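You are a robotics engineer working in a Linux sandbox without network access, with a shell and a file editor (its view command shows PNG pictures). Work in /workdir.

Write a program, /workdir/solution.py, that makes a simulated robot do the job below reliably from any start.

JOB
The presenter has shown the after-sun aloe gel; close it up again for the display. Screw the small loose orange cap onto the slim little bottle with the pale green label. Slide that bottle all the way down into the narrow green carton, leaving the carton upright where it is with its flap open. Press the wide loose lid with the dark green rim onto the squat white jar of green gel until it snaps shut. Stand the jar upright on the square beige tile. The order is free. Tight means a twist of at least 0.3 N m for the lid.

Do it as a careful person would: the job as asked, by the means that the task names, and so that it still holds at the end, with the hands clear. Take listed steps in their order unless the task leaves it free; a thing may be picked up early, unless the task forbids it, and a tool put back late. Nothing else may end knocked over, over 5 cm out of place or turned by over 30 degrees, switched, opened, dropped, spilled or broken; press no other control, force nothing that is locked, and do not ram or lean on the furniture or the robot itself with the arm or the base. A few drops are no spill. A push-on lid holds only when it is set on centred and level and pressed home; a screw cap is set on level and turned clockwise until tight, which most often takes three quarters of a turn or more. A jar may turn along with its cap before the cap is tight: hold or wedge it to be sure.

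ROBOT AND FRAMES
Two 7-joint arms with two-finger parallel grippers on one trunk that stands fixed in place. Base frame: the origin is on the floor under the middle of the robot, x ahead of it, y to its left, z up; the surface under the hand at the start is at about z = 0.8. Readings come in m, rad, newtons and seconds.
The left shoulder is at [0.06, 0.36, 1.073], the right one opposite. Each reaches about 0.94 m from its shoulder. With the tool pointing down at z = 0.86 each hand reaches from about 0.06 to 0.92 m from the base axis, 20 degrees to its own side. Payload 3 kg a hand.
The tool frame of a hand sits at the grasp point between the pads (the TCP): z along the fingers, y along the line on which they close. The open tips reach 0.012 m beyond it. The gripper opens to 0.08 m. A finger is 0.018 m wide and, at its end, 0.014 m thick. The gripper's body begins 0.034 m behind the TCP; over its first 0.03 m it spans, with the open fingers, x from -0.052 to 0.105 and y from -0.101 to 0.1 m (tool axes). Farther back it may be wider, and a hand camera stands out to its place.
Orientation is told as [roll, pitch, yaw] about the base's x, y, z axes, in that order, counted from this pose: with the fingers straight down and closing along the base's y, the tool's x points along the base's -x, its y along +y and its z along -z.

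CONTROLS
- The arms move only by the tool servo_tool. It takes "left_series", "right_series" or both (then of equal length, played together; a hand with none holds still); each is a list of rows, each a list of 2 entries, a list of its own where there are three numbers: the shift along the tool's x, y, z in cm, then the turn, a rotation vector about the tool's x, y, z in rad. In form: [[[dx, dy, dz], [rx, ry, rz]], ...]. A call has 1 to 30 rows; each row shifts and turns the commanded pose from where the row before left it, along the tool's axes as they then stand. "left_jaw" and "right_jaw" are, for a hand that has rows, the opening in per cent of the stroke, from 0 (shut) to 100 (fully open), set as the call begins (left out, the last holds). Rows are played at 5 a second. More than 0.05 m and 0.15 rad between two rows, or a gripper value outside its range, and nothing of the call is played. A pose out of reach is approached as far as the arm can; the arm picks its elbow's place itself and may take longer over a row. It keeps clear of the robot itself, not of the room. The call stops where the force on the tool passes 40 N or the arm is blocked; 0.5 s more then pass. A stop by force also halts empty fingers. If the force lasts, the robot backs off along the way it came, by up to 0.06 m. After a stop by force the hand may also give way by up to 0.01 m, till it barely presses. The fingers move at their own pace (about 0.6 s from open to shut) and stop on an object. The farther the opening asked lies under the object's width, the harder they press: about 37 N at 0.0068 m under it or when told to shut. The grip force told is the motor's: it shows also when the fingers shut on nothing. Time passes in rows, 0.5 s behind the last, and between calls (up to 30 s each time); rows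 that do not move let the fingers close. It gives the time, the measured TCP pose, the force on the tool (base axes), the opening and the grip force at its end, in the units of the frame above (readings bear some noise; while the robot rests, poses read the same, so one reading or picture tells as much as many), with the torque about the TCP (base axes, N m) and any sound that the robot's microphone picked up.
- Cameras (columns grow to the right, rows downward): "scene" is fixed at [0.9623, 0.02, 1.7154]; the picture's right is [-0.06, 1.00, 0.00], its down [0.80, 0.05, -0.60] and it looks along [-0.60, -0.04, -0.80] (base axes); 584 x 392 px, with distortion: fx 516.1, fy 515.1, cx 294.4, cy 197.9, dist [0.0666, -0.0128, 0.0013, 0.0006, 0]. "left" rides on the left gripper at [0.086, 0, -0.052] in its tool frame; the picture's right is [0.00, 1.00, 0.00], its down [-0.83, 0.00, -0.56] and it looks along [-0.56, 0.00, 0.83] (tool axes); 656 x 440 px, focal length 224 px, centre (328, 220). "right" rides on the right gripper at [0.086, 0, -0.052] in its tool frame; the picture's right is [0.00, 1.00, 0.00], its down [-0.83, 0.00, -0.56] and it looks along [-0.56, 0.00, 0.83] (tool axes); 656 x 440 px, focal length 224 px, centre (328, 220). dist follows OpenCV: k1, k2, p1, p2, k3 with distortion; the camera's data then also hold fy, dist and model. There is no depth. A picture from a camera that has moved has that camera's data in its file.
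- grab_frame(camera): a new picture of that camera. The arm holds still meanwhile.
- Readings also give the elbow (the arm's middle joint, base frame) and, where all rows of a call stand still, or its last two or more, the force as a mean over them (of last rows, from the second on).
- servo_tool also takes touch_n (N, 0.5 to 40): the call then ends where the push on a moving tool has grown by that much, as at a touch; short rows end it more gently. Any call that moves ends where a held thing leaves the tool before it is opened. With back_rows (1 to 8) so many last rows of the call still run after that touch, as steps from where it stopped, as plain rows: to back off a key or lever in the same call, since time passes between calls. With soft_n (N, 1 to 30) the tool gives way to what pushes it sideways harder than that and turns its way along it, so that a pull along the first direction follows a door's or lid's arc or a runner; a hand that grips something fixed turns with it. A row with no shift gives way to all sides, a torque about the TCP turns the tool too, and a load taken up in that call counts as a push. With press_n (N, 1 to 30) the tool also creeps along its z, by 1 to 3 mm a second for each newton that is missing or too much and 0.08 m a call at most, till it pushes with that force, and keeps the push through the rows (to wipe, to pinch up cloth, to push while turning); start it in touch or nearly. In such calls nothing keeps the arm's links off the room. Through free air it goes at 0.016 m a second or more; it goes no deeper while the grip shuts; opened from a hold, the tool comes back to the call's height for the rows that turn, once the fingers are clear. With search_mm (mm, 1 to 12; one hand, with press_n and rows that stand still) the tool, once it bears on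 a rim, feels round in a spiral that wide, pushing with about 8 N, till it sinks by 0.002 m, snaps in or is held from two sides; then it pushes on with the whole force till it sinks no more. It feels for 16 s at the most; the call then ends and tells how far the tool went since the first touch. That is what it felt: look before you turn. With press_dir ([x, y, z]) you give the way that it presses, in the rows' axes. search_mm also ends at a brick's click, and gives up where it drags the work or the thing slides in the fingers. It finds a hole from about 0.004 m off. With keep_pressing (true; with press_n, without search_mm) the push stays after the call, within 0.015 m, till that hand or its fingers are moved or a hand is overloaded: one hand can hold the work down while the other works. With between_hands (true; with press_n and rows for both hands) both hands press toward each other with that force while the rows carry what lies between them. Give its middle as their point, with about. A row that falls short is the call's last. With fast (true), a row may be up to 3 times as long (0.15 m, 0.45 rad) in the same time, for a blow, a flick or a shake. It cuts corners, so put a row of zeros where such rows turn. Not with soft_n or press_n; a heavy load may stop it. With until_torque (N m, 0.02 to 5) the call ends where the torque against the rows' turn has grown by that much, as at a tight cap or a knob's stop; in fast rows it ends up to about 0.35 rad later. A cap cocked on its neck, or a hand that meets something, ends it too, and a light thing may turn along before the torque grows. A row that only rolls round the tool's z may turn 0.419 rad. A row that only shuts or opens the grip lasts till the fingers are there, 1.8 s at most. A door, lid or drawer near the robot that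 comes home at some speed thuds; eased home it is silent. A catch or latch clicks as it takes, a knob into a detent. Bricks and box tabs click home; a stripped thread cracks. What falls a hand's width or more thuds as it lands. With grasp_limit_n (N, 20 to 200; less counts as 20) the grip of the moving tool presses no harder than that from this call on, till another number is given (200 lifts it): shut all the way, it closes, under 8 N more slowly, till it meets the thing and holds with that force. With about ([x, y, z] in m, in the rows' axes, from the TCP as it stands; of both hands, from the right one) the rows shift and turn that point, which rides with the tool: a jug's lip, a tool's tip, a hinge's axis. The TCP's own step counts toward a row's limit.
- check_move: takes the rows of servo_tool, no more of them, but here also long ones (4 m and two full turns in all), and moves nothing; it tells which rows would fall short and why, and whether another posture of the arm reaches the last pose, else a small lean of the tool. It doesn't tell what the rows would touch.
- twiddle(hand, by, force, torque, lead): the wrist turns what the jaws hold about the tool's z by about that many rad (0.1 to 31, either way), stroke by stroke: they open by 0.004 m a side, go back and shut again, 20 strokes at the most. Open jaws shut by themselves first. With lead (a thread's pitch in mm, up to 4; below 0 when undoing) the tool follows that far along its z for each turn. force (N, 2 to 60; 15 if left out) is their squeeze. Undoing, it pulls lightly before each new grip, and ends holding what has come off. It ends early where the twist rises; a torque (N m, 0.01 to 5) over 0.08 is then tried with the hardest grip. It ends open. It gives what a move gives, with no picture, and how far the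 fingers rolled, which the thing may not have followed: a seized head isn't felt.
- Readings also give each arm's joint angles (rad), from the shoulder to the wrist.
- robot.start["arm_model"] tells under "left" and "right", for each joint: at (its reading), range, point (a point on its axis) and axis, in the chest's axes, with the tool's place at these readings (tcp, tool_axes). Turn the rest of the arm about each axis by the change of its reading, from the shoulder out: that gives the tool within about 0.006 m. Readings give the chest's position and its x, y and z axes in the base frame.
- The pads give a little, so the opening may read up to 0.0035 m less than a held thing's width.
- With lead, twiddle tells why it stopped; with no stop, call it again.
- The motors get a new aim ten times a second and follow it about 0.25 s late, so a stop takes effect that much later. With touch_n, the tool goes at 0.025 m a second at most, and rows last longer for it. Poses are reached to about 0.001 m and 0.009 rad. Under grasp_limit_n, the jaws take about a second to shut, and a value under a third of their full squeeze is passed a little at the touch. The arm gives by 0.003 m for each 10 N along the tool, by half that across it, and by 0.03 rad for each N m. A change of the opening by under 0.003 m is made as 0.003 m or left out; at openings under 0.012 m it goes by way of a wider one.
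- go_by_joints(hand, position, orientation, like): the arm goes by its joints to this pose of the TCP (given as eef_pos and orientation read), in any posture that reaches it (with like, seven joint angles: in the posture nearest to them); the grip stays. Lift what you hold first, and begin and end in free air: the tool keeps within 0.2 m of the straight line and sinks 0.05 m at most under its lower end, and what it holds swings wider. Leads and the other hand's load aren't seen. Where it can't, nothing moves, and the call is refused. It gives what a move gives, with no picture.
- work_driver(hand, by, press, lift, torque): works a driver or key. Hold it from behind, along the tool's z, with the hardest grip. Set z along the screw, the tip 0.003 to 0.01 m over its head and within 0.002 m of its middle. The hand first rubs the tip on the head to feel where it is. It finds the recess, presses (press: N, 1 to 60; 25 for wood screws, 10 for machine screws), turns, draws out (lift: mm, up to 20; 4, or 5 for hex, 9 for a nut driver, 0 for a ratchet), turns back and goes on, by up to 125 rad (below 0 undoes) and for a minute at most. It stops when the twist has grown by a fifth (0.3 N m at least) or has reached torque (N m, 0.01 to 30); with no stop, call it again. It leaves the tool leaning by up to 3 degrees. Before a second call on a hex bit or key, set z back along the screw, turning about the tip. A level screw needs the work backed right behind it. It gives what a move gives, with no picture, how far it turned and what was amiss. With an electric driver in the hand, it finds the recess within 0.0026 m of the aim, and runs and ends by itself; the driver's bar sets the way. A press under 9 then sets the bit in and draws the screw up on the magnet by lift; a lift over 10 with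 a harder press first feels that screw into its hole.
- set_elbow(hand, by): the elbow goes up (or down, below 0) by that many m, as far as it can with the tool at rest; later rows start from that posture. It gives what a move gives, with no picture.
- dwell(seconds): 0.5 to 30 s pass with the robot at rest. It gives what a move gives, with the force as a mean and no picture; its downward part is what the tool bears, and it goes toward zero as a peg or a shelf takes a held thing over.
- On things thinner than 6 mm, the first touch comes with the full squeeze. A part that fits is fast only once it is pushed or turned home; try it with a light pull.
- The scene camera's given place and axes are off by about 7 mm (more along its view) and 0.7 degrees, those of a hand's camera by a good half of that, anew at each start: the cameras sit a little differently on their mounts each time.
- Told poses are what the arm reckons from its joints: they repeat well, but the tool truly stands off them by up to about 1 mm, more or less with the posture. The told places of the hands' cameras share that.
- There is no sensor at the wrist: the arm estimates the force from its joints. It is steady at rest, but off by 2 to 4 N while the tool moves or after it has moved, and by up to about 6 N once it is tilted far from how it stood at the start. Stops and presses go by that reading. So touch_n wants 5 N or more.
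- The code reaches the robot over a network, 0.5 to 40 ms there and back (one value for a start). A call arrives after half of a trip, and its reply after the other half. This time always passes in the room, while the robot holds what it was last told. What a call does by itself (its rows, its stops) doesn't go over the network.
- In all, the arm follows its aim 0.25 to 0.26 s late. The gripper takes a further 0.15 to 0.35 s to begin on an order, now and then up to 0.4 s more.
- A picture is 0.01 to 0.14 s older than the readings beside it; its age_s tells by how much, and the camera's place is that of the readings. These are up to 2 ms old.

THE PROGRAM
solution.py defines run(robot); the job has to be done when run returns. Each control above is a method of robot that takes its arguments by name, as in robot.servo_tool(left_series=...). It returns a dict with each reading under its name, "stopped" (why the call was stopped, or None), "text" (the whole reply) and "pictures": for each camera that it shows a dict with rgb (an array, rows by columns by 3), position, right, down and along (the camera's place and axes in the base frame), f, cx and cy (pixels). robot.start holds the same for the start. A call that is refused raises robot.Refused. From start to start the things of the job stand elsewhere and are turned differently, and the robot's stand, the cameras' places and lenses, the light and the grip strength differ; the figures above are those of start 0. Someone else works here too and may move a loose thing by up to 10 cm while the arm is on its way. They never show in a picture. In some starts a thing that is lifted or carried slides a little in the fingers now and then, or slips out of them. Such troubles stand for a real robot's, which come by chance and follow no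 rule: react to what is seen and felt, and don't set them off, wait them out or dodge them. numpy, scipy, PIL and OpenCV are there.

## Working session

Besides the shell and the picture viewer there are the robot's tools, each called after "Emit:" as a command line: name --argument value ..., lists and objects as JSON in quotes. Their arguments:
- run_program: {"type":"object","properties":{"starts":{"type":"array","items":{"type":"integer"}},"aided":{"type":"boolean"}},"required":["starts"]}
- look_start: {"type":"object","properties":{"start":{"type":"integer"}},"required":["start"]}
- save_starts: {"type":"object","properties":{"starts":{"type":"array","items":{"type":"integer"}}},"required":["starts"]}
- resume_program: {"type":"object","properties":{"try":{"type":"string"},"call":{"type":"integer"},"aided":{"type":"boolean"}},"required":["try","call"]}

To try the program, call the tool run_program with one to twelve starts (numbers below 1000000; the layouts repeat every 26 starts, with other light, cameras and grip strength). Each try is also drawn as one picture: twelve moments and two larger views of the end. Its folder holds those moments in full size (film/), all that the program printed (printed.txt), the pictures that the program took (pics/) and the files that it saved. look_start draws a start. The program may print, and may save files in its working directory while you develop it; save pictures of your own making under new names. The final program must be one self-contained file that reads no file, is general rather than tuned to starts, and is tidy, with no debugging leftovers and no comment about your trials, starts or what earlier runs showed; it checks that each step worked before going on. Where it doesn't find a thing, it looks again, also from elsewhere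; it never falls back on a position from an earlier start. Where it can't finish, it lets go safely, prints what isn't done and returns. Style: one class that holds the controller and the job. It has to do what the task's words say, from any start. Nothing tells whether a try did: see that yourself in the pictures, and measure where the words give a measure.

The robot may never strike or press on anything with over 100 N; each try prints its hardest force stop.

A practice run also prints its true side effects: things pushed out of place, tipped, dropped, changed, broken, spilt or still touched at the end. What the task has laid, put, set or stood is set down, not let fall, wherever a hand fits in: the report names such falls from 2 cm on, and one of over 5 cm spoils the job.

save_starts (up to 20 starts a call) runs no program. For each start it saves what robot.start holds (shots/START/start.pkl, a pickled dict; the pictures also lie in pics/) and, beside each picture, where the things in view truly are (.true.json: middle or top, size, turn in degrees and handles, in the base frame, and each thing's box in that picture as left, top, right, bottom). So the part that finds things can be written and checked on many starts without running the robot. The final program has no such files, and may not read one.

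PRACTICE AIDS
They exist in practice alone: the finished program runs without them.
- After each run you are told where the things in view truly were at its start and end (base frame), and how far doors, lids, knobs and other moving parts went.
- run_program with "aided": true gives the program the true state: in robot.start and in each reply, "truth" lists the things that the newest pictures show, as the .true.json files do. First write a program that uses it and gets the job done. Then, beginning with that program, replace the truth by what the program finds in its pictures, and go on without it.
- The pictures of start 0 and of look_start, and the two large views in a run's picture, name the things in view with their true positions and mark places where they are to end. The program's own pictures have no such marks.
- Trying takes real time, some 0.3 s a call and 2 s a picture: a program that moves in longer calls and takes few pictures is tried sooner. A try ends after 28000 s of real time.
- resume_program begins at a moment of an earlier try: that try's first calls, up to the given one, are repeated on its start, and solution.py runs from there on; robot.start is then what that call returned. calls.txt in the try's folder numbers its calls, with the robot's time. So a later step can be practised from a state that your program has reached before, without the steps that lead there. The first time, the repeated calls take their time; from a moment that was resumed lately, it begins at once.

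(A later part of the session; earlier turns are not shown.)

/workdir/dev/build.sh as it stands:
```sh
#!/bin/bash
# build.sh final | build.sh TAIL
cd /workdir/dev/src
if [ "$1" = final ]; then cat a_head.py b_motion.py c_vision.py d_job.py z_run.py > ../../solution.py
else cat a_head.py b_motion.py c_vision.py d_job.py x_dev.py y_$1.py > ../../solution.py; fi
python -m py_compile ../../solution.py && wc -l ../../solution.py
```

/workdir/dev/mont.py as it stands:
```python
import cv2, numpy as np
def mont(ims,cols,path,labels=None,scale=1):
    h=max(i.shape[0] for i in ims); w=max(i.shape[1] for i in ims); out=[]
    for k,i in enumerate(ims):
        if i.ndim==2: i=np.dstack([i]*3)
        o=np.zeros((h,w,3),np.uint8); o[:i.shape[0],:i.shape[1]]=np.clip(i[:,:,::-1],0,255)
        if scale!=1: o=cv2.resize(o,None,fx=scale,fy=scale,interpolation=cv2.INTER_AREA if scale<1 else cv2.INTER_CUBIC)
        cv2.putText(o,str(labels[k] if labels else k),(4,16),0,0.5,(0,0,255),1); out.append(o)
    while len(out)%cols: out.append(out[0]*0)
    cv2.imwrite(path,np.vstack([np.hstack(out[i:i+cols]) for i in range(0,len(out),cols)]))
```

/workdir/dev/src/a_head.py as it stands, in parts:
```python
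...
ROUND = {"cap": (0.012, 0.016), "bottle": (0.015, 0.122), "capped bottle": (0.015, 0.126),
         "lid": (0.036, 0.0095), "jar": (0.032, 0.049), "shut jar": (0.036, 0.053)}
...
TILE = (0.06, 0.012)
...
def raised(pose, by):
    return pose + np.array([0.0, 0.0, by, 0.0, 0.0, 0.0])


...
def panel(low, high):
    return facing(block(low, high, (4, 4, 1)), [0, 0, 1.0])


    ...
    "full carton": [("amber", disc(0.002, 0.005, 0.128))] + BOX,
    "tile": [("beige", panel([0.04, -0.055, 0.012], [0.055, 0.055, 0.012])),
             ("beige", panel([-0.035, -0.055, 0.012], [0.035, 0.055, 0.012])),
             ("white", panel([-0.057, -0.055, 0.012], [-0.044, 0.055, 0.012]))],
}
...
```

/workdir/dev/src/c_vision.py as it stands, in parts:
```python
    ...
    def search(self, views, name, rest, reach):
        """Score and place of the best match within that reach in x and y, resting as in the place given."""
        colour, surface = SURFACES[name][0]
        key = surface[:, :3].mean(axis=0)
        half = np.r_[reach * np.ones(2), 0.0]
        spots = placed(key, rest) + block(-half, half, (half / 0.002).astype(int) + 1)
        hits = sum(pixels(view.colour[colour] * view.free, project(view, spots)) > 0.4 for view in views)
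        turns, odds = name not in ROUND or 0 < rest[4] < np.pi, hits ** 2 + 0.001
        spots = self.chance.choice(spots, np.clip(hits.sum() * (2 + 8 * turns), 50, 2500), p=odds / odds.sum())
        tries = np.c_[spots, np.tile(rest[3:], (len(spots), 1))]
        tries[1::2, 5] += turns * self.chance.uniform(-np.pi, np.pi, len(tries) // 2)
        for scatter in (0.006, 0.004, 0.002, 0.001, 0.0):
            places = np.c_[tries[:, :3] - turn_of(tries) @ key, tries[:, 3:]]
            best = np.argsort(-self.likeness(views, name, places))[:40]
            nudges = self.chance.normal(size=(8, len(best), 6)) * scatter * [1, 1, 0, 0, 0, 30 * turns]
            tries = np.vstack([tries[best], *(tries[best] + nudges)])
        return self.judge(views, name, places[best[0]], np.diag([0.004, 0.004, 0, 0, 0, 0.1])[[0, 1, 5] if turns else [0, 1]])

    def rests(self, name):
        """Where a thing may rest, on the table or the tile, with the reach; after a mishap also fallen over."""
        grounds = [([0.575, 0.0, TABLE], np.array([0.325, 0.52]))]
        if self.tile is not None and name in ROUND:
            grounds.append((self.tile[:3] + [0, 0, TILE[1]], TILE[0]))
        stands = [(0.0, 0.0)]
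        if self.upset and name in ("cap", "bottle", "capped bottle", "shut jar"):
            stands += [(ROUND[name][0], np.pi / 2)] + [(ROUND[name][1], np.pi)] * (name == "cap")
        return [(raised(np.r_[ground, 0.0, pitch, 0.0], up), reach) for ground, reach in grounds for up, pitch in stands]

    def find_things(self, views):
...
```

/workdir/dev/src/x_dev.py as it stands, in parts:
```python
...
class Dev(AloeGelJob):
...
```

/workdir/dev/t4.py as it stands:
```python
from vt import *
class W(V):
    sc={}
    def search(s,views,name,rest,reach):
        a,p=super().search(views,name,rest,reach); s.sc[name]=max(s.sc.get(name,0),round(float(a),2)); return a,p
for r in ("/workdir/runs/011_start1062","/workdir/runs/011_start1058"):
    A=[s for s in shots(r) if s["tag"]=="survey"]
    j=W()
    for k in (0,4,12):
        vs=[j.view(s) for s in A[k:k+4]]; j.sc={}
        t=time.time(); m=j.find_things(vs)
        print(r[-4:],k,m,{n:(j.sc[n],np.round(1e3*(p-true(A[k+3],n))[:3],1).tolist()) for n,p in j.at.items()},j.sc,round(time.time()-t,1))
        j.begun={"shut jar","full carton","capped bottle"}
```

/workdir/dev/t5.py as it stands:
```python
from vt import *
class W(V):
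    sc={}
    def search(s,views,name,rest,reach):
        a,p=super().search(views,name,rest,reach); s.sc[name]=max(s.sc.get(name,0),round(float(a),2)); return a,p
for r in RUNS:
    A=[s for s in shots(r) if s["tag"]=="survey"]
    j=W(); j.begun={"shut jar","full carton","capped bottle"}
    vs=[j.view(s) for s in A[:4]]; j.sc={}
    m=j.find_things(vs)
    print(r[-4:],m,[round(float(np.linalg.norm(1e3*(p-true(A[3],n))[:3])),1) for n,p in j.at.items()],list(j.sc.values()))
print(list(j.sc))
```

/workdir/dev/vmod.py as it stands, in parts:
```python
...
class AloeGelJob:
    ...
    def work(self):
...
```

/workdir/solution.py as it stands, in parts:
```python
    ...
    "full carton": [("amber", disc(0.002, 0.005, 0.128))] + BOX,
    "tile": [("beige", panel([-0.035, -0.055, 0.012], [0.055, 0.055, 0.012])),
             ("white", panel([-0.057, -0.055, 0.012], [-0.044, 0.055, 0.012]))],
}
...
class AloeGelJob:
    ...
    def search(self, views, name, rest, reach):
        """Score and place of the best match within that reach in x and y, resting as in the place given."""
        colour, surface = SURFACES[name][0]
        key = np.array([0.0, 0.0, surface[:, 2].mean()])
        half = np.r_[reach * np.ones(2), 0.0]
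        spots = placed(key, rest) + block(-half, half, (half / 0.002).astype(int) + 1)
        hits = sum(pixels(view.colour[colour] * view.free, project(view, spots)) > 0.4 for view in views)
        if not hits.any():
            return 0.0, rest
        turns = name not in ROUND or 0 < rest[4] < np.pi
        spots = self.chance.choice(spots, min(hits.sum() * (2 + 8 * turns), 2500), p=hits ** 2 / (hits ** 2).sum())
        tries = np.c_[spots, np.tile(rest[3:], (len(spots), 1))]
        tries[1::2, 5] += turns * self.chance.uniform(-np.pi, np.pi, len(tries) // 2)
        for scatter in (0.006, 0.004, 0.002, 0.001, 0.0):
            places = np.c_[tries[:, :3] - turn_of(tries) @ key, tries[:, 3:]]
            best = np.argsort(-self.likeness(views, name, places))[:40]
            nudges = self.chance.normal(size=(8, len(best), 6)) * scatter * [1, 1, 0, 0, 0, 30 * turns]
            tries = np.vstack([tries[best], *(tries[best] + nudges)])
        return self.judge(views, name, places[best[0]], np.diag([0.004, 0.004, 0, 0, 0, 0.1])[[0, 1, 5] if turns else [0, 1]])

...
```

```bash
cd /workdir/dev && python - <<'E'
p="src/a_head.py"; s=open(p).read()
s=s.replace('''    "tile": [("beige", panel([0.04, -0.055, 0.012], [0.055, 0.055, 0.012])),
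             ("beige", panel([-0.035, -0.055, 0.012], [0.035, 0.055, 0.012])),
''','''    "tile": [("beige", panel([-0.035, -0.055, 0.012], [0.055, 0.055, 0.012])),
''')
open(p,"w").write(s)
p="src/c_vision.py"; s=open(p).read()
s=s.replace('''        key = surface[:, :3].mean(axis=0)
''','''        key = np.array([0.0, 0.0, surface[:, 2].mean()])
''')
s=s.replace('''        if self.tile is not None and name in ROUND:
            grounds.append((self.tile[:3] + [0, 0, TILE[1]], TILE[0]))
''','''        if self.tile is not None and name in ROUND:
            grounds.append((self.tile[:3] + [0, 0, TILE[1]], TILE[0]))
''')
s=s.replace('''        return [(raised(np.r_[ground, 0.0, pitch, 0.0], up), reach) for ground, reach in grounds for up, pitch in stands]
''','''        rests = [(raised(np.r_[ground, 0.0, pitch, 0.0], up), reach) for ground, reach in grounds for up, pitch in stands]
        return rests + [(self.tile, 0.012)] * (name == "tile" and self.tile is not None)
''')
open(p,"w").write(s)
E
python t4.py | cut -c1-400 | sed 's/.*} {/{/' ; python t5.py | cut -c1-120
```

```text
{'carton': 0.93, 'bottle': 0.87, 'jar': 0.91, 'lid': 0.84, 'cap': 0.96, 'tile': 0.82} 1.2
{'carton': 0.23, 'full carton': 0.92, 'jar': 0.17, 'shut jar': 0.85, 'tile': 0.68} 1.4
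{'carton': 0.16, 'full carton': 0.95, 'jar': 0.18, 'shut jar': 0.89, 'tile': 0.69} 1.5
{'carton': 0.88, 'bottle': 0.76, 'jar': 0.77, 'lid': 0.79, 'cap': 0.84, 'tile': 0.81} 1.4
{'carton': 0.23, 'full carton': 0.83, 'jar': 0.25, 'shut jar': 0.77, 'tile': 0.8} 1.4
{'carton': 0.25, 'full carton': 0.83, 'jar': 0.3, 'shut jar': 0.85, 'tile': 0.79} 1.3
art0 [] [0.8, 1.0, 0.9, 1.1, 0.7, 1.9] [0.95, 0.07, 0.86, 0.14, 0.93, 0.16, 0.91, 0.96, 0.77]
art1 [] [0.3, 0.9, 0.9, 0.4, 1.0, 3.6] [0.91, 0.17, 0.79, 0.15, 0.87, 0.12, 0.81, 0.92, 0.82]
rt10 [] [0.2, 0.7, 1.2, 0.7, 0.6, 2.1] [0.92, 0.11, 0.78, 0.06, 0.87, 0.2, 0.89, 0.91, 0.8]
rt11 [] [1.1, 1.7, 3.2, 1.8, 3.0, 2.8] [0.85, 0.2, 0.79, 0.19, 0.88, 0.21, 0.85, 0.82, 0.68]
art2 [] [0.6, 0.9, 0.8, 0.9, 0.8, 1.6] [0.82, 0.12, 0.77, 0.09, 0.84, 0.2, 0.86, 0.9, 0.72]
art4 [] [1.0, 1.5, 1.4, 2.5, 1.8, 1.0] [0.98, 0.11, 0.92, 0.34, 0.99, 0.08, 0.9, 0.99, 0.94]
art8 [] [0.1, 0.6, 1.1, 1.4, 1.1, 1.9] [0.93, 0.18, 0.88, 0.14, 0.89, 0.11, 0.81, 0.91, 0.85]
art9 [] [0.9, 0.9, 0.4, 0.9, 2.6, 3.4] [0.84, 0.13, 0.73, 0.08, 0.8, 0.15, 0.66, 0.84, 0.63]
1052 [] [1.1, 1.0, 1.4, 1.1, 1.6, 1.2] [0.95, 0.19, 0.87, 0.14, 0.94, 0.19, 0.9, 0.95, 0.83]
1053 [] [1.9, 1.2, 1.5, 1.5, 0.8, 5.4] [0.91, 0.1, 0.79, 0.13, 0.92, 0.21, 0.81, 0.88, 0.78]
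1054 [] [1.4, 2.2, 2.2, 2.6, 1.9, 4.7] [0.84, 0.08, 0.89, 0.11, 0.9, 0.2, 0.88, 0.95, 0.75]
1055 [] [1.1, 1.0, 1.6, 1.4, 0.3, 2.7] [0.8, 0.14, 0.77, 0.21, 0.79, 0.14, 0.77, 0.81, 0.79]
1056 [] [1.3, 1.8, 2.5, 2.0, 2.9, 3.4] [0.93, 0.65, 0.91, 0.07, 0.96, 0.18, 0.96, 0.98, 0.82]
1057 [] [0.3, 0.8, 1.1, 1.1, 0.9, 4.5] [0.94, 0.12, 0.88, 0.13, 0.92, 0.14, 0.91, 0.97, 0.85]
1058 [] [1.0, 1.2, 0.7, 1.4, 1.4, 2.3] [0.91, 0.12, 0.7, 0.17, 0.77, 0.11, 0.82, 0.86, 0.82]
1059 [] [0.7, 1.2, 2.5, 0.7, 1.3, 3.1] [0.77, 0.04, 0.79, 0.13, 0.85, 0.15, 0.78, 0.77, 0.82]
1060 [] [1.5, 1.6, 2.1, 2.1, 1.5, 4.2] [0.92, 0.1, 0.9, 0.24, 0.89, 0.16, 0.85, 0.86, 0.78]
1061 [] [0.8, 1.3, 1.0, 1.8, 1.2, 4.7] [0.99, 0.19, 0.89, 0.11, 0.93, 0.15, 0.92, 0.97, 0.85]
['carton', 'full carton', 'bottle', 'capped bottle', 'jar', 'shut jar', 'lid', 'cap', 'tile']
```

```bash
cd /workdir/dev && ./build.sh final
```

```text
1013 ../../solution.py
```

Emit:
run_program --starts '[2000,2001]'

```text
start 2000: the program ran to its end; ended at 176 s after 112 calls; force stops 0; side effects: none; picture: runs/012_start2000/film.png
truly, at the start (base frame, m): aloe gel bottle middle [0.532, 0.089, 0.861], turned 80.0 degrees; gel carton top [0.392, -0.077, 0.802], turned -150.0 degrees; aloe gel jar middle [0.41, 0.115, 0.825], turned -121.0 degrees; swatch tile middle [0.423, -0.243, 0.806], turned 41.0 degrees; gel carton tuck flap middle [0.421, -0.127, 0.95], turned to 19.5 degrees (shut 0.0, open 80.0); gel carton lid middle [0.412, -0.112, 0.94], turned to 170.0 degrees (shut 0.0, open 170.0); gel carton middle [0.392, -0.077, 0.868], turned -150.0 degrees; lid middle [0.43, 0.28, 0.808], turned -90.0 degrees; lid middle [0.6, -0.04, 0.805], turned -90.0 degrees; blue shuttlecock middle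 [0.705, -0.218, 0.821], turned 25.0 degrees; pink shuttlecock middle [0.718, -0.116, 0.821], turned -41.0 degrees; blue badminton racket middle [0.811, 0.334, 0.814], turned 110.0 degrees; face mask sachet middle [0.77, 0.202, 0.802]; diving mask middle [0.767, -0.386, 0.85], turned -90.0 degrees; face mask box lid middle [0.954, -0.055, 1.005], turned to -0.0 degrees (shut 0.0, open 170.0); face mask sachet middle [0.798, 0.01, 0.807]
truly, at the end (base frame, m): aloe gel bottle middle [0.39, -0.078, 0.863], turned -115.0 degrees; gel carton top [0.392, -0.077, 0.802], turned -150.0 degrees; aloe gel jar middle [0.426, -0.244, 0.837], turned -117.0 degrees; swatch tile middle [0.423, -0.243, 0.806], turned 41.0 degrees; water mist bottle trigger middle [0.53, -0.619, 0.98], turned to -0.0 degrees (shut 0.0, open 20.0); water mist bottle middle [0.53, -0.65, 0.912], turned -90.0 degrees; makeup brush middle [0.37, -0.58, 0.816], turned -70.0 degrees
truly, parts that move: gel carton tuck flap turns from 0 (shut) to 80 (open) degrees: 19.5 at the start, 19.5 to 19.5 on the way, 19.5 at the end; gel carton lid turns from 0 (shut) to 170 (open) degrees: 170 at the start, 170 to 170 on the way, 170 at the end; face mask box lid turns from 0 (shut) to 170 (open) degrees: -0 at the start, -0 to -0 on the way, -0 at the end; water mist bottle trigger turns from 0 (shut) to 20 (open) degrees: -0 at the start, -0 to -0 on the way, -0 at the end

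start 2001: the program ran to its end; ended at 307 s after 201 calls; force stops 0; side effects: none; picture: runs/012_start2001/film.png
truly, at the start (base frame, m): aloe gel bottle middle [0.34, 0.153, 0.861], turned 55.0 degrees; gel carton top [0.389, 0.089, 0.802], turned 119.0 degrees; aloe gel jar middle [0.451, -0.002, 0.825], turned -89.0 degrees; swatch tile middle [0.453, -0.274, 0.806], turned -49.0 degrees; blue shuttlecock middle [0.655, -0.218, 0.821], turned 25.0 degrees; pink shuttlecock middle [0.668, -0.116, 0.821], turned -41.0 degrees; face mask box lid middle [0.904, -0.055, 1.005], turned to -0.0 degrees (shut 0.0, open 170.0); lid middle [0.55, -0.04, 0.805], turned -90.0 degrees; diving mask middle [0.717, -0.386, 0.85], turned -90.0 degrees; lid middle [0.38, 0.28, 0.808], turned -90.0 degrees; gel carton lid middle [0.354, 0.07, 0.94], turned to 170.0 degrees (shut 0.0, open 170.0); gel carton tuck flap middle [0.338, 0.061, 0.95], turned to 19.5 degrees (shut 0.0, open 80.0); face mask sachet middle [0.748, 0.01, 0.807]; face mask box middle [0.904, -0.055, 0.902], turned -89.0 degrees; snorkel middle [0.736, -0.396, 0.824], turned -90.0 degrees; gel carton middle [0.389, 0.089, 0.868], turned 119.0 degrees
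truly, at the end (base frame, m): aloe gel bottle middle [0.339, 0.153, 0.861], turned 49.0 degrees; gel carton top [0.389, 0.089, 0.802], turned 119.0 degrees; aloe gel jar middle [0.452, -0.276, 0.837], turned -120.0 degrees; swatch tile middle [0.453, -0.274, 0.806], turned -49.0 degrees; gel carton lid middle [0.354, 0.07, 0.94], turned to 170.0 degrees (shut 0.0, open 170.0); lid middle [0.441, 0.319, 0.808], turned -9.0 degrees; gel carton tuck flap middle [0.338, 0.061, 0.95], turned to 19.5 degrees (shut 0.0, open 80.0); gel carton middle [0.389, 0.089, 0.868], turned 119.0 degrees; water mist bottle trigger middle [0.48, -0.619, 0.98], turned to -0.0 degrees (shut 0.0, open 20.0); water mist bottle middle [0.48, -0.65, 0.912], turned -90.0 degrees; makeup brush middle [0.32, -0.58, 0.816], turned -70.0 degrees; face mask sachet middle [0.72, 0.202, 0.802]; face mask sachet middle [0.712, 0.085, 0.804]; blue badminton racket middle [0.761, 0.334, 0.814], turned 110.0 degrees
truly, parts that move: face mask box lid turns from 0 (shut) to 170 (open) degrees: -0 at the start, -0 to -0 on the way, -0 at the end; gel carton lid turns from 0 (shut) to 170 (open) degrees: 170 at the start, 170 to 170 on the way, 170 at the end; gel carton tuck flap turns from 0 (shut) to 80 (open) degrees: 19.5 at the start, 19.5 to 19.5 on the way, 19.5 at the end; water mist bottle trigger turns from 0 (shut) to 20 (open) degrees: -0 at the start, -0 to -0 on the way, -0 at the end; body mask box lid turns from 0 (shut) to 170 (open) degrees: -0 at the start, -0 to -0 on the way, -0 at the end
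Setback: the bottle slipped out of the left hand
Setback: the cap slipped out of the left hand
Setback: the left hand did not arrive: out of reach
Setback: the left hand did not arrive: out of reach
Setback: the left hand did not arrive: out of reach
Setback: the left hand did not arrive: out of reach
Setback: the left hand did not arrive: out of reach
Setback: the left hand did not arrive: out of reach
Setback: the left hand did not arrive: out of reach
Setback: the left hand did not arrive: out of reach
Setback: the left hand did not arrive: out of reach
Not done: the bottle is not capped and in its carton
```

View /workdir/runs/012_start2001/film.png

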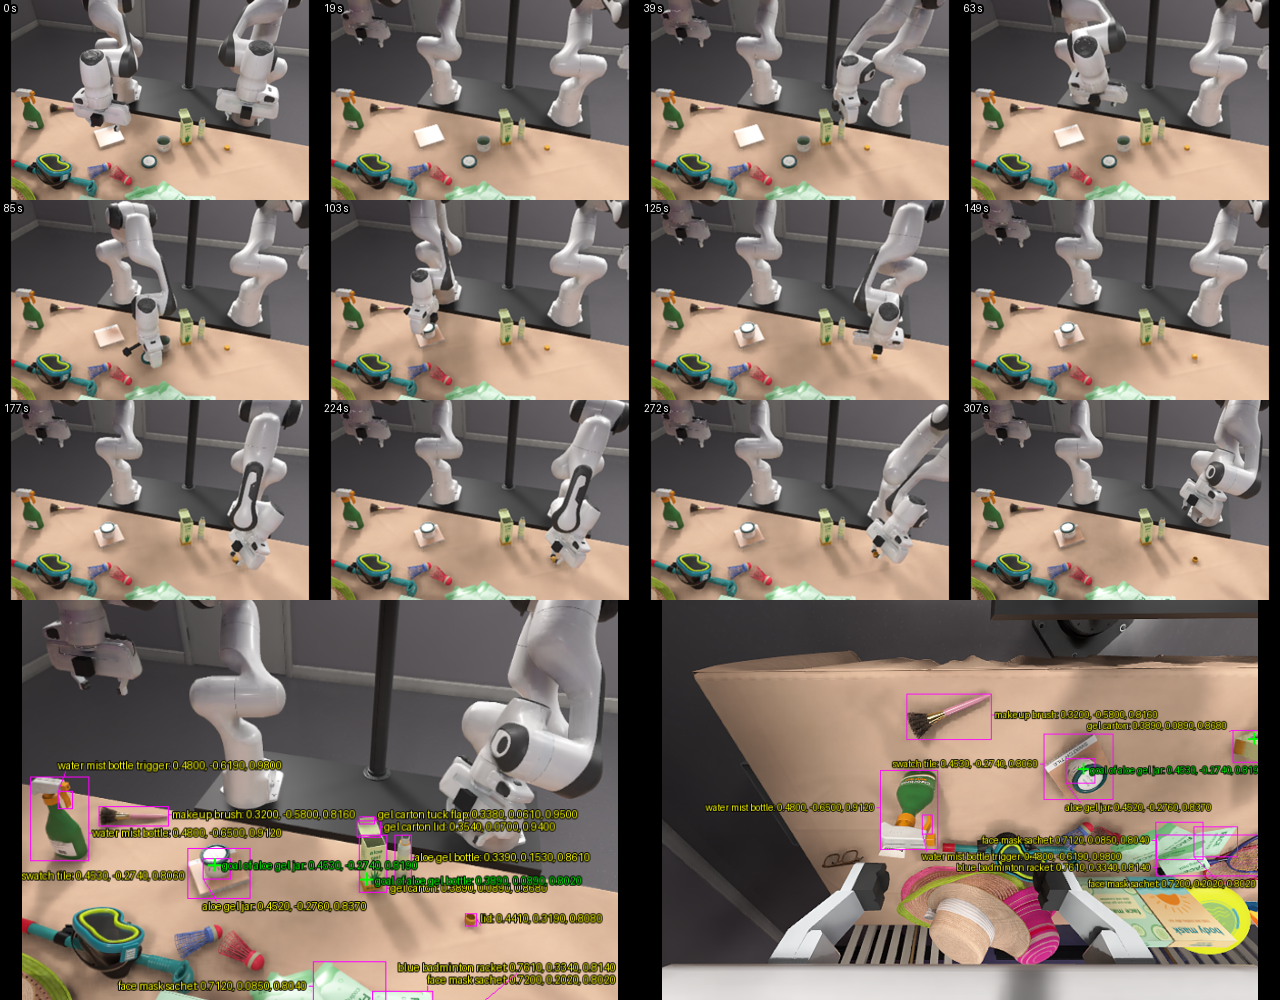

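```bash
cd /workdir/runs/012_start2001; ls; head -c 5000 calls.txt; ls pics | tr '\n' ' '
```

```text
calls.txt
film
film.png
pics
printed.txt
solution.py
1 3.7 s servo_tool
2 6.6 s servo_tool
3 8.1 s servo_tool
4 11.0 s servo_tool
5 11.0 s grab_frame
6 13.9 s servo_tool
7 13.9 s grab_frame
8 17.9 s servo_tool
9 19.4 s servo_tool
10 20.9 s servo_tool
11 23.7 s servo_tool
12 23.7 s grab_frame
13 26.0 s servo_tool
14 26.0 s grab_frame
15 30.0 s servo_tool
16 33.2 s servo_tool
17 36.2 s servo_tool
18 36.2 s grab_frame
19 37.6 s servo_tool
20 37.6 s grab_frame
21 39.0 s servo_tool
22 40.6 s servo_tool
23 42.2 s servo_tool
24 43.4 s servo_tool
25 44.7 s servo_tool
26 47.2 s servo_tool
27 48.6 s servo_tool
28 51.4 s servo_tool
29 51.5 s grab_frame
30 53.4 s servo_tool
31 53.4 s grab_frame
32 57.4 s servo_tool
33 58.9 s servo_tool
34 61.0 s servo_tool
35 61.0 s grab_frame
36 62.9 s servo_tool
37 62.9 s grab_frame
38 66.1 s servo_tool
39 66.9 s servo_tool
40 72.7 s servo_tool
41 76.7 s servo_tool
42 76.8 s grab_frame
43 78.8 s servo_tool
44 78.8 s grab_frame
45 80.4 s servo_tool
46 81.9 s servo_tool
47 83.5 s servo_tool
48 84.7 s servo_tool
49 85.7 s servo_tool
50 85.7 s grab_frame
51 87.7 s servo_tool
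52 87.8 s grab_frame
53 89.4 s servo_tool
54 91.1 s servo_tool
55 92.0 s servo_tool
56 93.0 s servo_tool
57 94.7 s servo_tool
58 97.4 s servo_tool
59 97.4 s grab_frame
60 99.0 s servo_tool
61 101.5 s servo_tool
62 102.6 s servo_tool
63 103.6 s servo_tool
64 105.1 s servo_tool
65 108.0 s servo_tool
66 109.7 s servo_tool
67 113.1 s servo_tool
68 113.1 s grab_frame
69 115.0 s servo_tool
70 115.0 s grab_frame
71 116.5 s servo_tool
72 118.0 s servo_tool
73 119.6 s servo_tool
74 120.7 s servo_tool
75 121.6 s servo_tool
76 121.7 s grab_frame
77 125.0 s servo_tool
78 126.8 s servo_tool
79 128.7 s servo_tool
80 130.0 s servo_tool
81 132.9 s servo_tool
82 132.9 s grab_frame
83 135.5 s servo_tool
84 135.5 s grab_frame
85 139.4 s servo_tool
86 140.2 s servo_tool
87 143.1 s servo_tool
88 143.1 s grab_frame
89 145.7 s servo_tool
90 145.7 s grab_frame
91 148.9 s servo_tool
92 156.2 s servo_tool
93 158.9 s servo_tool
94 158.9 s grab_frame
95 160.9 s servo_tool
96 160.9 s grab_frame
97 162.2 s servo_tool
98 163.8 s servo_tool
99 165.4 s servo_tool
100 166.6 s servo_tool
101 167.5 s servo_tool
102 167.5 s grab_frame
103 172.8 s servo_tool
104 175.4 s servo_tool
105 176.5 s servo_tool
106 177.4 s servo_tool
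107 179.2 s servo_tool
108 182.1 s servo_tool
109 183.2 s servo_tool
110 185.5 s servo_tool
111 185.5 s grab_frame
112 187.3 s servo_tool
113 187.3 s grab_frame
114 191.3 s servo_tool
115 192.0 s servo_tool
116 194.1 s servo_tool
117 194.8 s servo_tool
118 194.9 s grab_frame
119 196.7 s servo_tool
120 196.7 s grab_frame
121 199.9 s servo_tool
122 205.8 s servo_tool
123 208.4 s servo_tool
124 208.4 s grab_frame
125 210.3 s servo_tool
126 210.3 s grab_frame
127 211.7 s servo_tool
128 213.2 s servo_tool
129 214.8 s servo_tool
130 216.0 s servo_tool
131 216.9 s servo_tool
132 216.9 s grab_frame
133 221.6 s servo_tool
134 224.2 s servo_tool
135 225.5 s servo_tool
136 226.4 s servo_tool
137 228.2 s servo_tool
138 230.7 s servo_tool
139 231.8 s servo_tool
140 234.1 s servo_tool
141 234.1 s grab_frame
142 235.9 s servo_tool
143 235.9 s grab_frame
144 239.9 s servo_tool
145 240.6 s servo_tool
146 242.7 s servo_tool
147 242.8 s grab_frame
148 245.3 s servo_tool
149 245.4 s grab_frame
150 249.4 s servo_tool
151 256.9 s servo_tool
152 260.1 s servo_tool
153 260.1 s grab_frame
154 262.1 s servo_tool
155 262.1 s grab_frame
156 263.7 s servo_tool
157 265.2 s servo_tool
158 266.8 s servo_tool
159 268.0 s servo_tool
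160 268.9 s servo_tool
161 268.9 s grab_frame
162 272.3 s servo_tool
163 274.7 s servo_tool
164 275.9 s servo_tool
165 277.5 s servo_tool
166 280.4 s servo_tool
167 281.1 s servo_tool
168 281.8 s servo_tool
169 282.5 s servo_tool
170 283.8 s servo_tool
171 285.1 s servo_tool
172 285.8 s servo_tool
173 286.5 s servo_tool
174 287.2 s servo_tool
175 287.9 s servo_tool
176 288.7 s servo_tool
177 289.4 s servo_tool
178 290.1 s servo_tool
179 290.8 s servo_tool
180 291.6 s servo_tool
181 292.3 s servo_tool
182 293.0 s servo_tool
183 293.7 s servo_tool
184 294.4 s servo_tool
185 295.2 s servo_tool
186 295.9 s servo_tool
187 296.6 s servo_tool
188 297.3 s servo_tool
189 298.1 s servo_tool
190 298.8 s servo_tool
191 299.5 s servo_tool
192 300.2 s servo_tool
193 300.9 s servo_tool
194 301.6 s servo_tool
195 302.4 s servo_tool
196 303.1 s servo_tool
197 303.8 s servo_tool
198 304.5 s servo_tool
199 305.3 s servo_tool
200 306.0 s servo_tool
201 306.7 s servo_tool
000_left.json 000_left.png 000_right.json 000_right.png 000_scene.json 000_scene.png 006_left.json 006_left.png 009_left.json 009_left.png 015_right.json 015_right.png 018_right.json 018_right.png 023_left.json 023_left.png 025_left.json 025_left.png 037_left.json 037_left.png 039_left.json 039_left.png 044_right.json 044_right.png 047_right.json 047_right.png 053_right.json 053_right.png 056_right.json 056_right.png 063_right.json 063_right.png 065_right.json 065_right.png 074_right.json 074_right.png 085_left.json 085_left.png 087_left.json 087_left.png 094_left.json 094_left.png 102_left.json 102_left.png 104_left.json 104_left.png 109_right.json 109_right.png 111_right.json 111_right.png 117_left.json 117_left.png 119_left.json 119_left.png 126_left.json 126_left.png 136_left.json 136_left.png 139_left.json 139_left.png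 144_right.json 144_right.png 146_right.json 146_right.png 151_left.json 151_left.png 153_left.json 153_left.png 160_left.json 160_left.png 170_left.json 170_left.png 172_left.json 172_left.png 177_right.json 177_right.png 179_right.json 179_right.png 184_left.json 184_left.png 186_left.json 186_left.png 192_left.json 192_left.png 
```

```bash
cd /workdir/dev && ./build.sh plain
```

```text
1071 ../../solution.py
```

Emit:
run_program --starts '[2001]' --aided true

```text
start 2001: the program ran to its end; ended at 224 s after 138 calls; force stops 0; side effects: none; picture: runs/013_start2001/film.png
truly, at the start (base frame, m): aloe gel bottle middle [0.34, 0.153, 0.861], turned 55.0 degrees; gel carton top [0.389, 0.089, 0.802], turned 119.0 degrees; aloe gel jar middle [0.451, -0.002, 0.825], turned -89.0 degrees; swatch tile middle [0.453, -0.274, 0.806], turned -49.0 degrees; blue shuttlecock middle [0.655, -0.218, 0.821], turned 25.0 degrees; pink shuttlecock middle [0.668, -0.116, 0.821], turned -41.0 degrees; face mask box lid middle [0.904, -0.055, 1.005], turned to -0.0 degrees (shut 0.0, open 170.0); lid middle [0.55, -0.04, 0.805], turned -90.0 degrees; diving mask middle [0.717, -0.386, 0.85], turned -90.0 degrees; lid middle [0.38, 0.28, 0.808], turned -90.0 degrees; gel carton lid middle [0.354, 0.07, 0.94], turned to 170.0 degrees (shut 0.0, open 170.0); gel carton tuck flap middle [0.338, 0.061, 0.95], turned to 19.5 degrees (shut 0.0, open 80.0); face mask sachet middle [0.748, 0.01, 0.807]; face mask box middle [0.904, -0.055, 0.902], turned -89.0 degrees; snorkel middle [0.736, -0.396, 0.824], turned -90.0 degrees; gel carton middle [0.389, 0.089, 0.868], turned 119.0 degrees
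truly, at the end (base frame, m): aloe gel bottle middle [0.385, 0.092, 0.863], turned -50.0 degrees; gel carton top [0.389, 0.088, 0.802], turned 120.0 degrees; aloe gel jar middle [0.452, -0.277, 0.837], turned 160.0 degrees; swatch tile middle [0.453, -0.274, 0.806], turned -49.0 degrees; water mist bottle trigger middle [0.48, -0.619, 0.98], turned to -0.0 degrees (shut 0.0, open 20.0); water mist bottle middle [0.48, -0.65, 0.912], turned -90.0 degrees; makeup brush middle [0.32, -0.58, 0.816], turned -70.0 degrees
truly, parts that move: face mask box lid turns from 0 (shut) to 170 (open) degrees: -0 at the start, -0 to -0 on the way, -0 at the end; gel carton lid turns from 0 (shut) to 170 (open) degrees: 170 at the start, 170 to 170 on the way, 170 at the end; gel carton tuck flap turns from 0 (shut) to 80 (open) degrees: 19.5 at the start, 19.5 to 19.6 on the way, 19.6 at the end; water mist bottle trigger turns from 0 (shut) to 20 (open) degrees: -0 at the start, -0 to -0 on the way, -0 at the end; body mask box lid turns from 0 (shut) to 170 (open) degrees: -0 at the start, -0 to -0 on the way, -0 at the end
```

```bash
cd /workdir/runs/013_start2001; sed -n 17,75p out.txt | cut -c1-230
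```

```text
16 t30 approach/travel l [0.3401,0.1524,0.9992][0.002,0.0,-1.072] F[1.1,-1.4,-0.1] Tz-0.06 o0.044 g0.0   
  # shot 4 observe/observe
  # saw bottle True (0.89, [-0.1, -0.6, 0.0]) []
18 t32 approach/travel l [0.3405,0.1522,0.961][0.0,-0.004,-1.072] F[0.6,-0.4,-0.2] Tz0.03 o0.044 g0.0   
  # shot 5 observe/observe
  # saw bottle True (0.9, [-0.4, -0.2, 0.0]) []
20 t33 bring/pick l [0.3391,0.1529,0.9399][0.0,-0.005,-1.072] F[0.8,-1.4,-0.6] Tz-0.17 o0.044 g0.1   
21 t35 pick/touch l [0.3394,0.1525,0.9207][0.002,0.002,-1.078] F[1.4,-1.7,-0.4] Tz0.11 o0.044 g0.0   
22 t36 pick/jaws l [0.3394,0.1525,0.9208][0.0,0.002,-1.078] F[1.4,-1.7,-0.4] Tz0.1 o0.0174 g32.1   
23 t38 bring/pick l [0.3389,0.1529,0.9453][0.0,0.004,-1.078] F[0.5,-1.3,-0.5] Tz-0.18 o0.0174 g31.5   bottle[0.339,0.153,0.886]y55t0
24 t38 bring/pick l [0.3398,0.1524,0.9815][0.0,0.004,-1.078] F[1.8,-1.3,-1.4] Tz0.01 o0.0174 g31.8   bottle[0.34,0.153,0.922]y55t0
  # shot 6 observe/observe
  # held bottle 0.81 [ 0.0003  0.0002 -0.1197 -0.0002 -0.0177  0.    ] [-0.5, 0.4, 0.8]
  # saw None False None []
26 t41 put/travel l [0.5004,0.2408,0.9498][-0.005,0.017,-0.354] F[0.8,-0.9,-0.7] Tz0.06 o0.0174 g31.8   bottle[0.5,0.241,0.89]y94t1
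27 t43 put/touch l [0.5011,0.2395,0.921][0.0,0.012,-0.356] F[0.4,-0.5,-0.4] Tz-0.09 o0.0173 g31.5 TOUCH  bottle[0.501,0.241,0.861]y89t1
28 t44 release/jaws l [0.5011,0.2395,0.921][0.0,0.011,-0.356] F[0.3,-0.6,-0.6] Tz-0.08 o0.0443 g0.1   bottle[0.5,0.241,0.861]y89t0
29 t45 bring/put l [0.5011,0.24,0.971][0.0,0.011,-0.356] F[1.3,-1.0,1.0] Tz-0.24 o0.0443 g0.0   
30 t49 pick/park l [0.5025,0.239,1.0603][0.002,0.014,-0.356] F[0.5,-1.8,-0.4] Tz-0.15 o0.0443 g0.1   
31 t52 pick/park l [0.3293,0.5584,1.2012][0.003,-0.002,0.0] F[0.8,-1.9,-0.5] Tz-0.1 o0.0443 g0.2   
32 t53 pick/jaws r [0.329,-0.5594,1.1993][0.004,-0.002,0.0] F[0.6,0.3,0.1] Tz-0.05 o0.044 g0.0   
33 t58 approach/travel r [0.3797,0.2789,1.0002][-0.005,0.0,0.492] F[0.3,-0.6,1.3] Tz-0.14 o0.044 g0.1   
  # shot 7 observe/observe
  # saw cap True (1.0, [1.1, 1.0, 0.0]) []
35 t60 approach/travel r [0.3803,0.2818,0.8541][0.0,0.0,0.499] F[0.7,1.5,2.6] Tz0.13 o0.044 g0.0   
  # shot 8 observe/observe
  # saw cap True (1.01, [0.6, 0.3, 0.0]) []
37 t62 bring/pick r [0.381,0.2803,0.8321][0.0,0.002,0.497] F[-0.1,0.2,-0.7] Tz0.1 o0.044 g0.0   
38 t63 pick/touch r [0.3811,0.2811,0.8139][0.0,0.0,0.497] F[1.7,0.5,-0.6] Tz0.05 o0.044 g0.0   
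39 t65 pick/jaws r [0.3811,0.2811,0.8139][0.0,0.0,0.497] F[1.6,0.4,-0.6] Tz0.05 o0.0229 g31.7   cap[0.38,0.28,0.809]y-90t1
40 t66 bring/pick r [0.3808,0.2803,0.8385][0.0,0.0,0.497] F[-0.1,1.2,0.3] Tz-0.03 o0.0229 g32.3   cap[0.379,0.28,0.833]y-90t1
41 t67 bring/pick r [0.3814,0.2801,0.8743][0.0,0.002,0.497] F[0.4,0.7,-0.1] Tz0.0 o0.0229 g32.5   cap[0.38,0.279,0.869]y-90t1
  # shot 9 observe/observe
  # held cap 0.94 [-0.0011 -0.0003 -0.0132 -0.0005 -0.0024  0.    ] [0.5, 0.3, 0.1]
  # saw None False None []
43 t71 put/travel r [0.5593,0.0994,0.8422][0.002,-0.002,0.134] F[1.1,-0.3,0.2] Tz0.01 o0.0229 g32.2   cap[0.558,0.099,0.837]y-111t1
44 t74 put/touch r [0.5598,0.0993,0.8136][0.003,-0.002,0.133] F[0.5,1.4,2.2] Tz0.07 o0.0229 g32.3 TOUCH  cap[0.558,0.099,0.808]y-111t1
45 t75 release/jaws r [0.5597,0.0993,0.8135][0.003,-0.002,0.133] F[0.4,1.3,2.2] Tz0.08 o0.0438 g0.0   cap[0.558,0.102,0.808]y-111t0
46 t76 bring/put r [0.5593,0.0995,0.8629][0.002,0.0,0.133] F[1.1,0.6,1.1] Tz0.0 o0.0438 g0.0   
47 t77 pick/park r [0.5593,0.0994,1.0603][0.003,0.0,0.135] F[-0.1,1.8,-0.3] Tz0.05 o0.0438 g0.1   
48 t81 pick/park r [0.3281,-0.5582,1.2023][0.001,-0.003,-0.002] F[2.4,0.9,1.1] Tz0.0 o0.0438 g0.1   
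49 t82 pick/park r [0.3299,-0.5592,1.2013][-0.003,0.007,-0.003] F[0.6,1.0,0.1] Tz0.04 o0.0438 g0.0   
50 t83 pick/jaws l [0.3297,0.5585,1.2012][0.007,0.002,0.0] F[0.6,-0.8,-0.4] Tz0.0 o0.0443 g0.0   
51 t86 approach/travel l [0.5578,0.099,0.9979][0.005,0.005,-0.222] F[1.6,-1.1,0.3] Tz-0.16 o0.0443 g0.1   
  # shot 10 observe/observe
  # saw cap True (0.98, [-0.3, -0.7, 0.0]) []
53 t88 approach/travel l [0.5577,0.1018,0.8535][0.002,-0.002,-0.213] F[0.1,-0.3,0.4] Tz-0.23 o0.0443 g0.2   
  # shot 11 observe/observe
  # saw cap True (0.97, [-0.5, -0.4, 0.0]) []
55 t90 take/pick l [0.5582,0.1015,0.8324][0.002,-0.002,-0.222] F[0.4,-1.5,0.7] Tz-0.05 o0.0443 g0.1   
56 t91 pick/touch l [0.5573,0.1015,0.8141][0.002,-0.002,-0.222] F[2.0,-0.8,0.4] Tz0.15 o0.0443 g0.1   
57 t93 pick/jaws l [0.5574,0.1018,0.814][-0.002,0.007,-0.222] F[1.3,-0.5,-0.1] Tz0.05 o0.0226 g32.2   cap[0.558,0.103,0.809]y-112t0
58 t94 take/pick l [0.558,0.1018,0.8389][-0.002,0.007,-0.222] F[1.5,-1.2,-0.9] Tz-0.2 o0.0226 g32.1   cap[0.558,0.102,0.833]y-112t0
59 t95 take/pick l [0.5571,0.1012,0.8742][0.0,0.0,-0.217] F[0.4,-0.9,-0.8] Tz-0.26 o0.0226 g31.6   cap[0.557,0.102,0.869]y-111t0
  # shot 12 observe/observe
  # held cap 0.98 [-0.0003 -0.     -0.0134 -0.0003 -0.008   0.    ] [-0.2, -0.7, -0.2]
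  # saw None False None []
61 t99 approach/travel l [0.4989,0.2405,0.9639][-0.002,-0.002,1.349] F[0.7,-0.8,-0.3] Tz-0.16 o0.0226 g31.7   cap[0.499,0.241,0.958]y-22t0
  # shot 13 observe/observe
```

```bash
cd /workdir/dev; python - <<'E'
import cv2
from mont import mont
r="/workdir/runs/012_start2001/pics/"
names=["025_left","037_left","087_left","094_left","102_left","117_left","119_left","126_left"]
mont([cv2.imread(r+n+".png")[:,:,::-1] for n in names],2,"v/a.png",labels=names,scale=0.9)
E
```

```text
(no output)
```

View /workdir/dev/v/a.png

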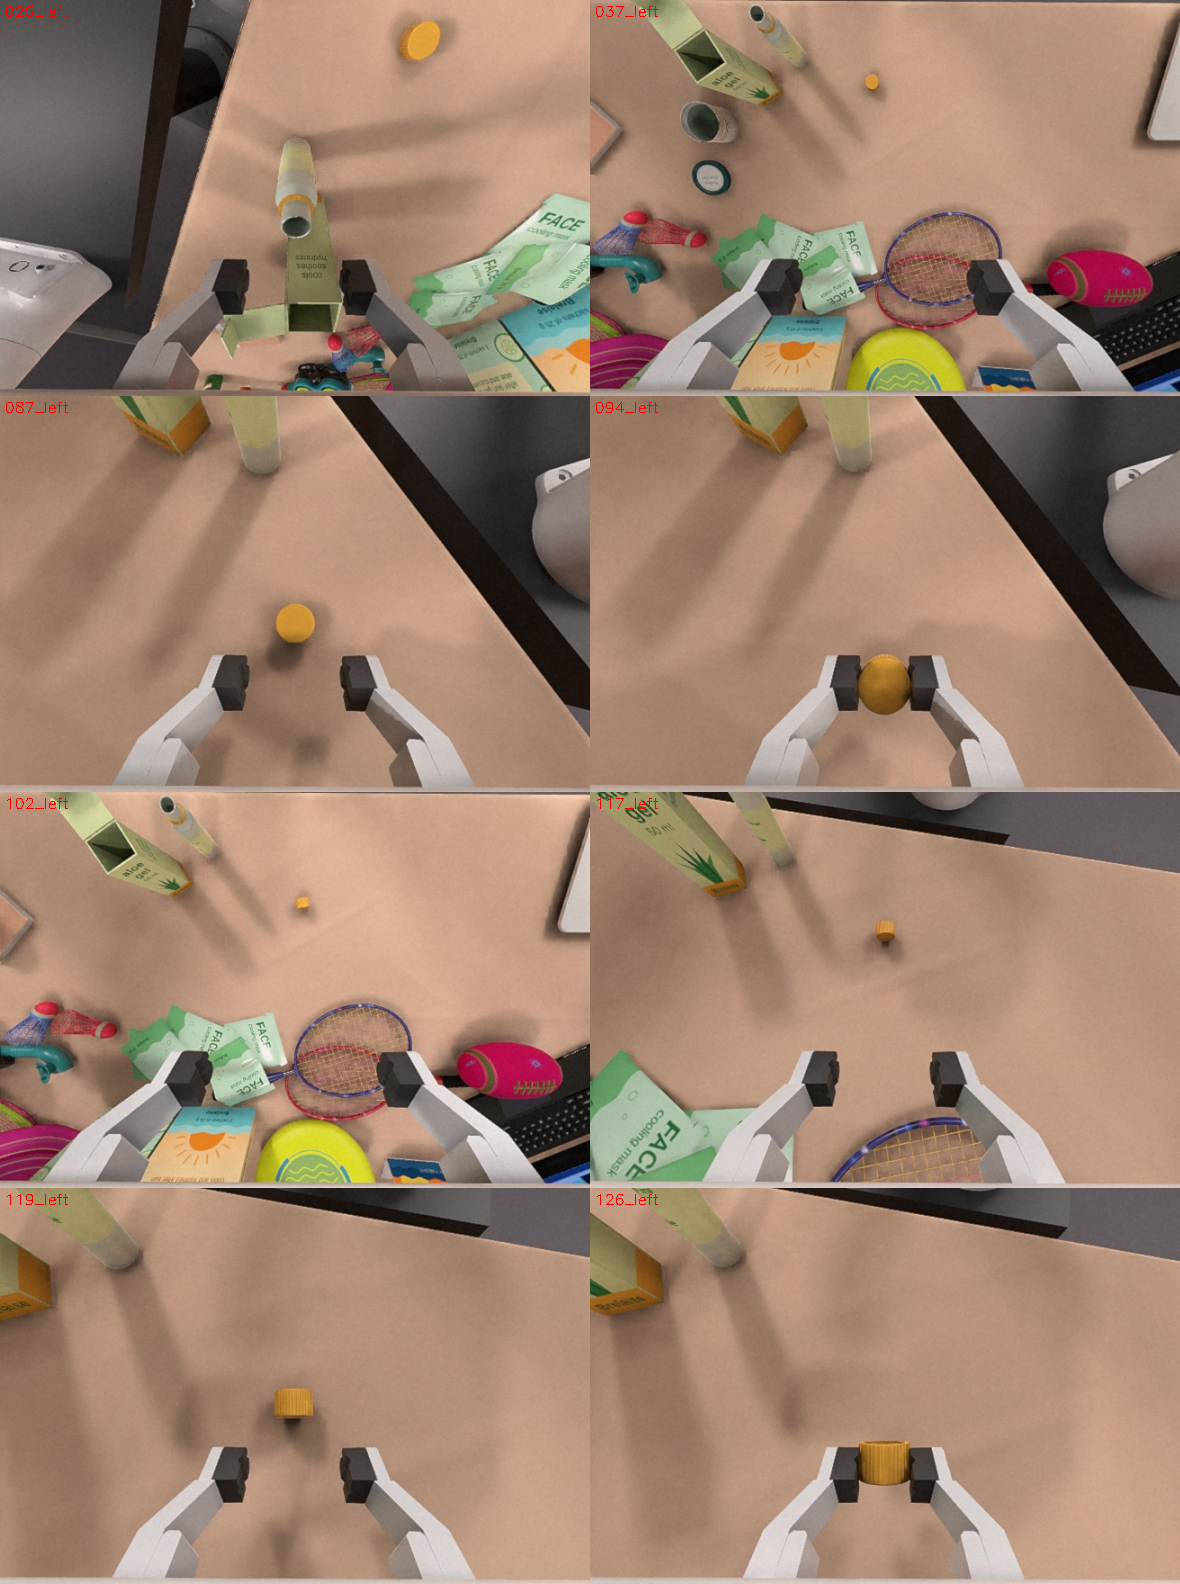

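```bash
cd /workdir/dev && cat > src/y_upset.py <<'E'


def run(robot):
    print(sorted(robot.start))
    job = Dev(robot); job.upset = True; job.begun = {"capped bottle", "shut jar"}; job.made_fast = {"lid"}
    job.tile = np.array([0.453, -0.274, 0.8, 0, 0, np.radians(41)])
    job.work()
E
sed -i 's|o{n\[hand+._opening.\]} g{n\[hand+._gripper_force.\]}|o{n[hand+"_opening"]} g{n[hand+"_gripper_force"]} {np.round(n[hand+"_joint angles"],2).tolist() if self.JOINTS else ""}|; s|^    sc = {}|    sc = {}; JOINTS = False|' src/x_dev.py; python --version; sed -i 's/job = Dev(robot);/Dev.JOINTS = True; job = Dev(robot);/' src/y_upset.py; ./build.sh upset
```

```text
Python 3.13.15
1074 ../../solution.py
```

Emit:
resume_program --try "012_start2001" --call 79 --aided true

```text
start 2001: the program ran to its end; ended at 529 s after 245 calls; force stops 0; side effects: none; picture: runs/014_start2001/film.png
truly, at the start (base frame, m): aloe gel bottle middle [0.34, 0.153, 0.861], turned 55.0 degrees; gel carton top [0.389, 0.089, 0.802], turned 119.0 degrees; aloe gel jar middle [0.451, -0.002, 0.825], turned -89.0 degrees; swatch tile middle [0.453, -0.274, 0.806], turned -49.0 degrees; blue shuttlecock middle [0.655, -0.218, 0.821], turned 25.0 degrees; pink shuttlecock middle [0.668, -0.116, 0.821], turned -41.0 degrees; face mask box lid middle [0.904, -0.055, 1.005], turned to -0.0 degrees (shut 0.0, open 170.0); lid middle [0.55, -0.04, 0.805], turned -90.0 degrees; diving mask middle [0.717, -0.386, 0.85], turned -90.0 degrees; lid middle [0.38, 0.28, 0.808], turned -90.0 degrees; gel carton lid middle [0.354, 0.07, 0.94], turned to 170.0 degrees (shut 0.0, open 170.0); gel carton tuck flap middle [0.338, 0.061, 0.95], turned to 19.5 degrees (shut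 0.0, open 80.0); face mask sachet middle [0.748, 0.01, 0.807]; face mask box middle [0.904, -0.055, 0.902], turned -89.0 degrees; snorkel middle [0.736, -0.396, 0.824], turned -90.0 degrees; gel carton middle [0.389, 0.089, 0.868], turned 119.0 degrees
truly, at the end (base frame, m): aloe gel bottle middle [0.339, 0.153, 0.861], turned 49.0 degrees; gel carton top [0.389, 0.089, 0.802], turned 119.0 degrees; aloe gel jar middle [0.452, -0.276, 0.837], turned -120.0 degrees; swatch tile middle [0.453, -0.274, 0.806], turned -49.0 degrees; lid middle [0.505, 0.302, 0.812], turned -96.0 degrees; gel carton lid middle [0.354, 0.07, 0.94], turned to 170.0 degrees (shut 0.0, open 170.0); water mist bottle trigger middle [0.48, -0.619, 0.98], turned to -0.0 degrees (shut 0.0, open 20.0); gel carton middle [0.389, 0.089, 0.868], turned 119.0 degrees; gel carton tuck flap middle [0.338, 0.061, 0.95], turned to 19.5 degrees (shut 0.0, open 80.0); water mist bottle middle [0.48, -0.65, 0.912], turned -90.0 degrees; face mask sachet middle [0.72, 0.202, 0.802]; makeup brush middle [0.32, -0.58, 0.816], turned -70.0 degrees; blue badminton racket middle [0.761, 0.334, 0.814], turned 110.0 degrees; face mask sachet middle [0.712, 0.085, 0.804]; face mask sachet middle [0.785, 0.172, 0.814]
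truly, parts that move: face mask box lid turns from 0 (shut) to 170 (open) degrees: -0 at the start, -0 to -0 on the way, -0 at the end; gel carton lid turns from 0 (shut) to 170 (open) degrees: 170 at the start, 170 to 170 on the way, 170 at the end; gel carton tuck flap turns from 0 (shut) to 80 (open) degrees: 19.5 at the start, 19.5 to 19.5 on the way, 19.5 at the end; water mist bottle trigger turns from 0 (shut) to 20 (open) degrees: -0 at the start, -0 to -0 on the way, -0 at the end; body mask box lid turns from 0 (shut) to 170 (open) degrees: -0 at the start, -0 to -0 on the way, -0 at the end
['arm_model', 'chest axes', 'chest position', "left joints allow a turn about the tool's z of", 'left_eef_pos', 'left_elbow', 'left_ft_force', 'left_gripper_force', 'left_joint angles', 'left_opening', 'left_orientation', 'left_torque', 'pictures', 'right_eef_pos', 'right_elbow', 'right_ft_force', 'right_gripper_force', 'right_joint angles', 'right_opening', 'right_orientation', 'right_torque', 'stopped', 'text', 'time', 'truth']
Setback: the cap does not stay where it was seen
Setback: the cap slipped out of the left hand
Setback: the cap does not sit well in the fingers
Setback: the left hand did not arrive: out of reach
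Setback: the left hand did not arrive: out of reach
Setback: the left hand did not arrive: out of reach
Setback: the left hand did not arrive: out of reach
Setback: the left hand did not arrive: out of reach
Setback: the left hand did not arrive: out of reach
Setback: the left hand did not arrive: out of reach
Setback: the left hand did not arrive: out of reach
Not done: the bottle is not capped and in its carton
```

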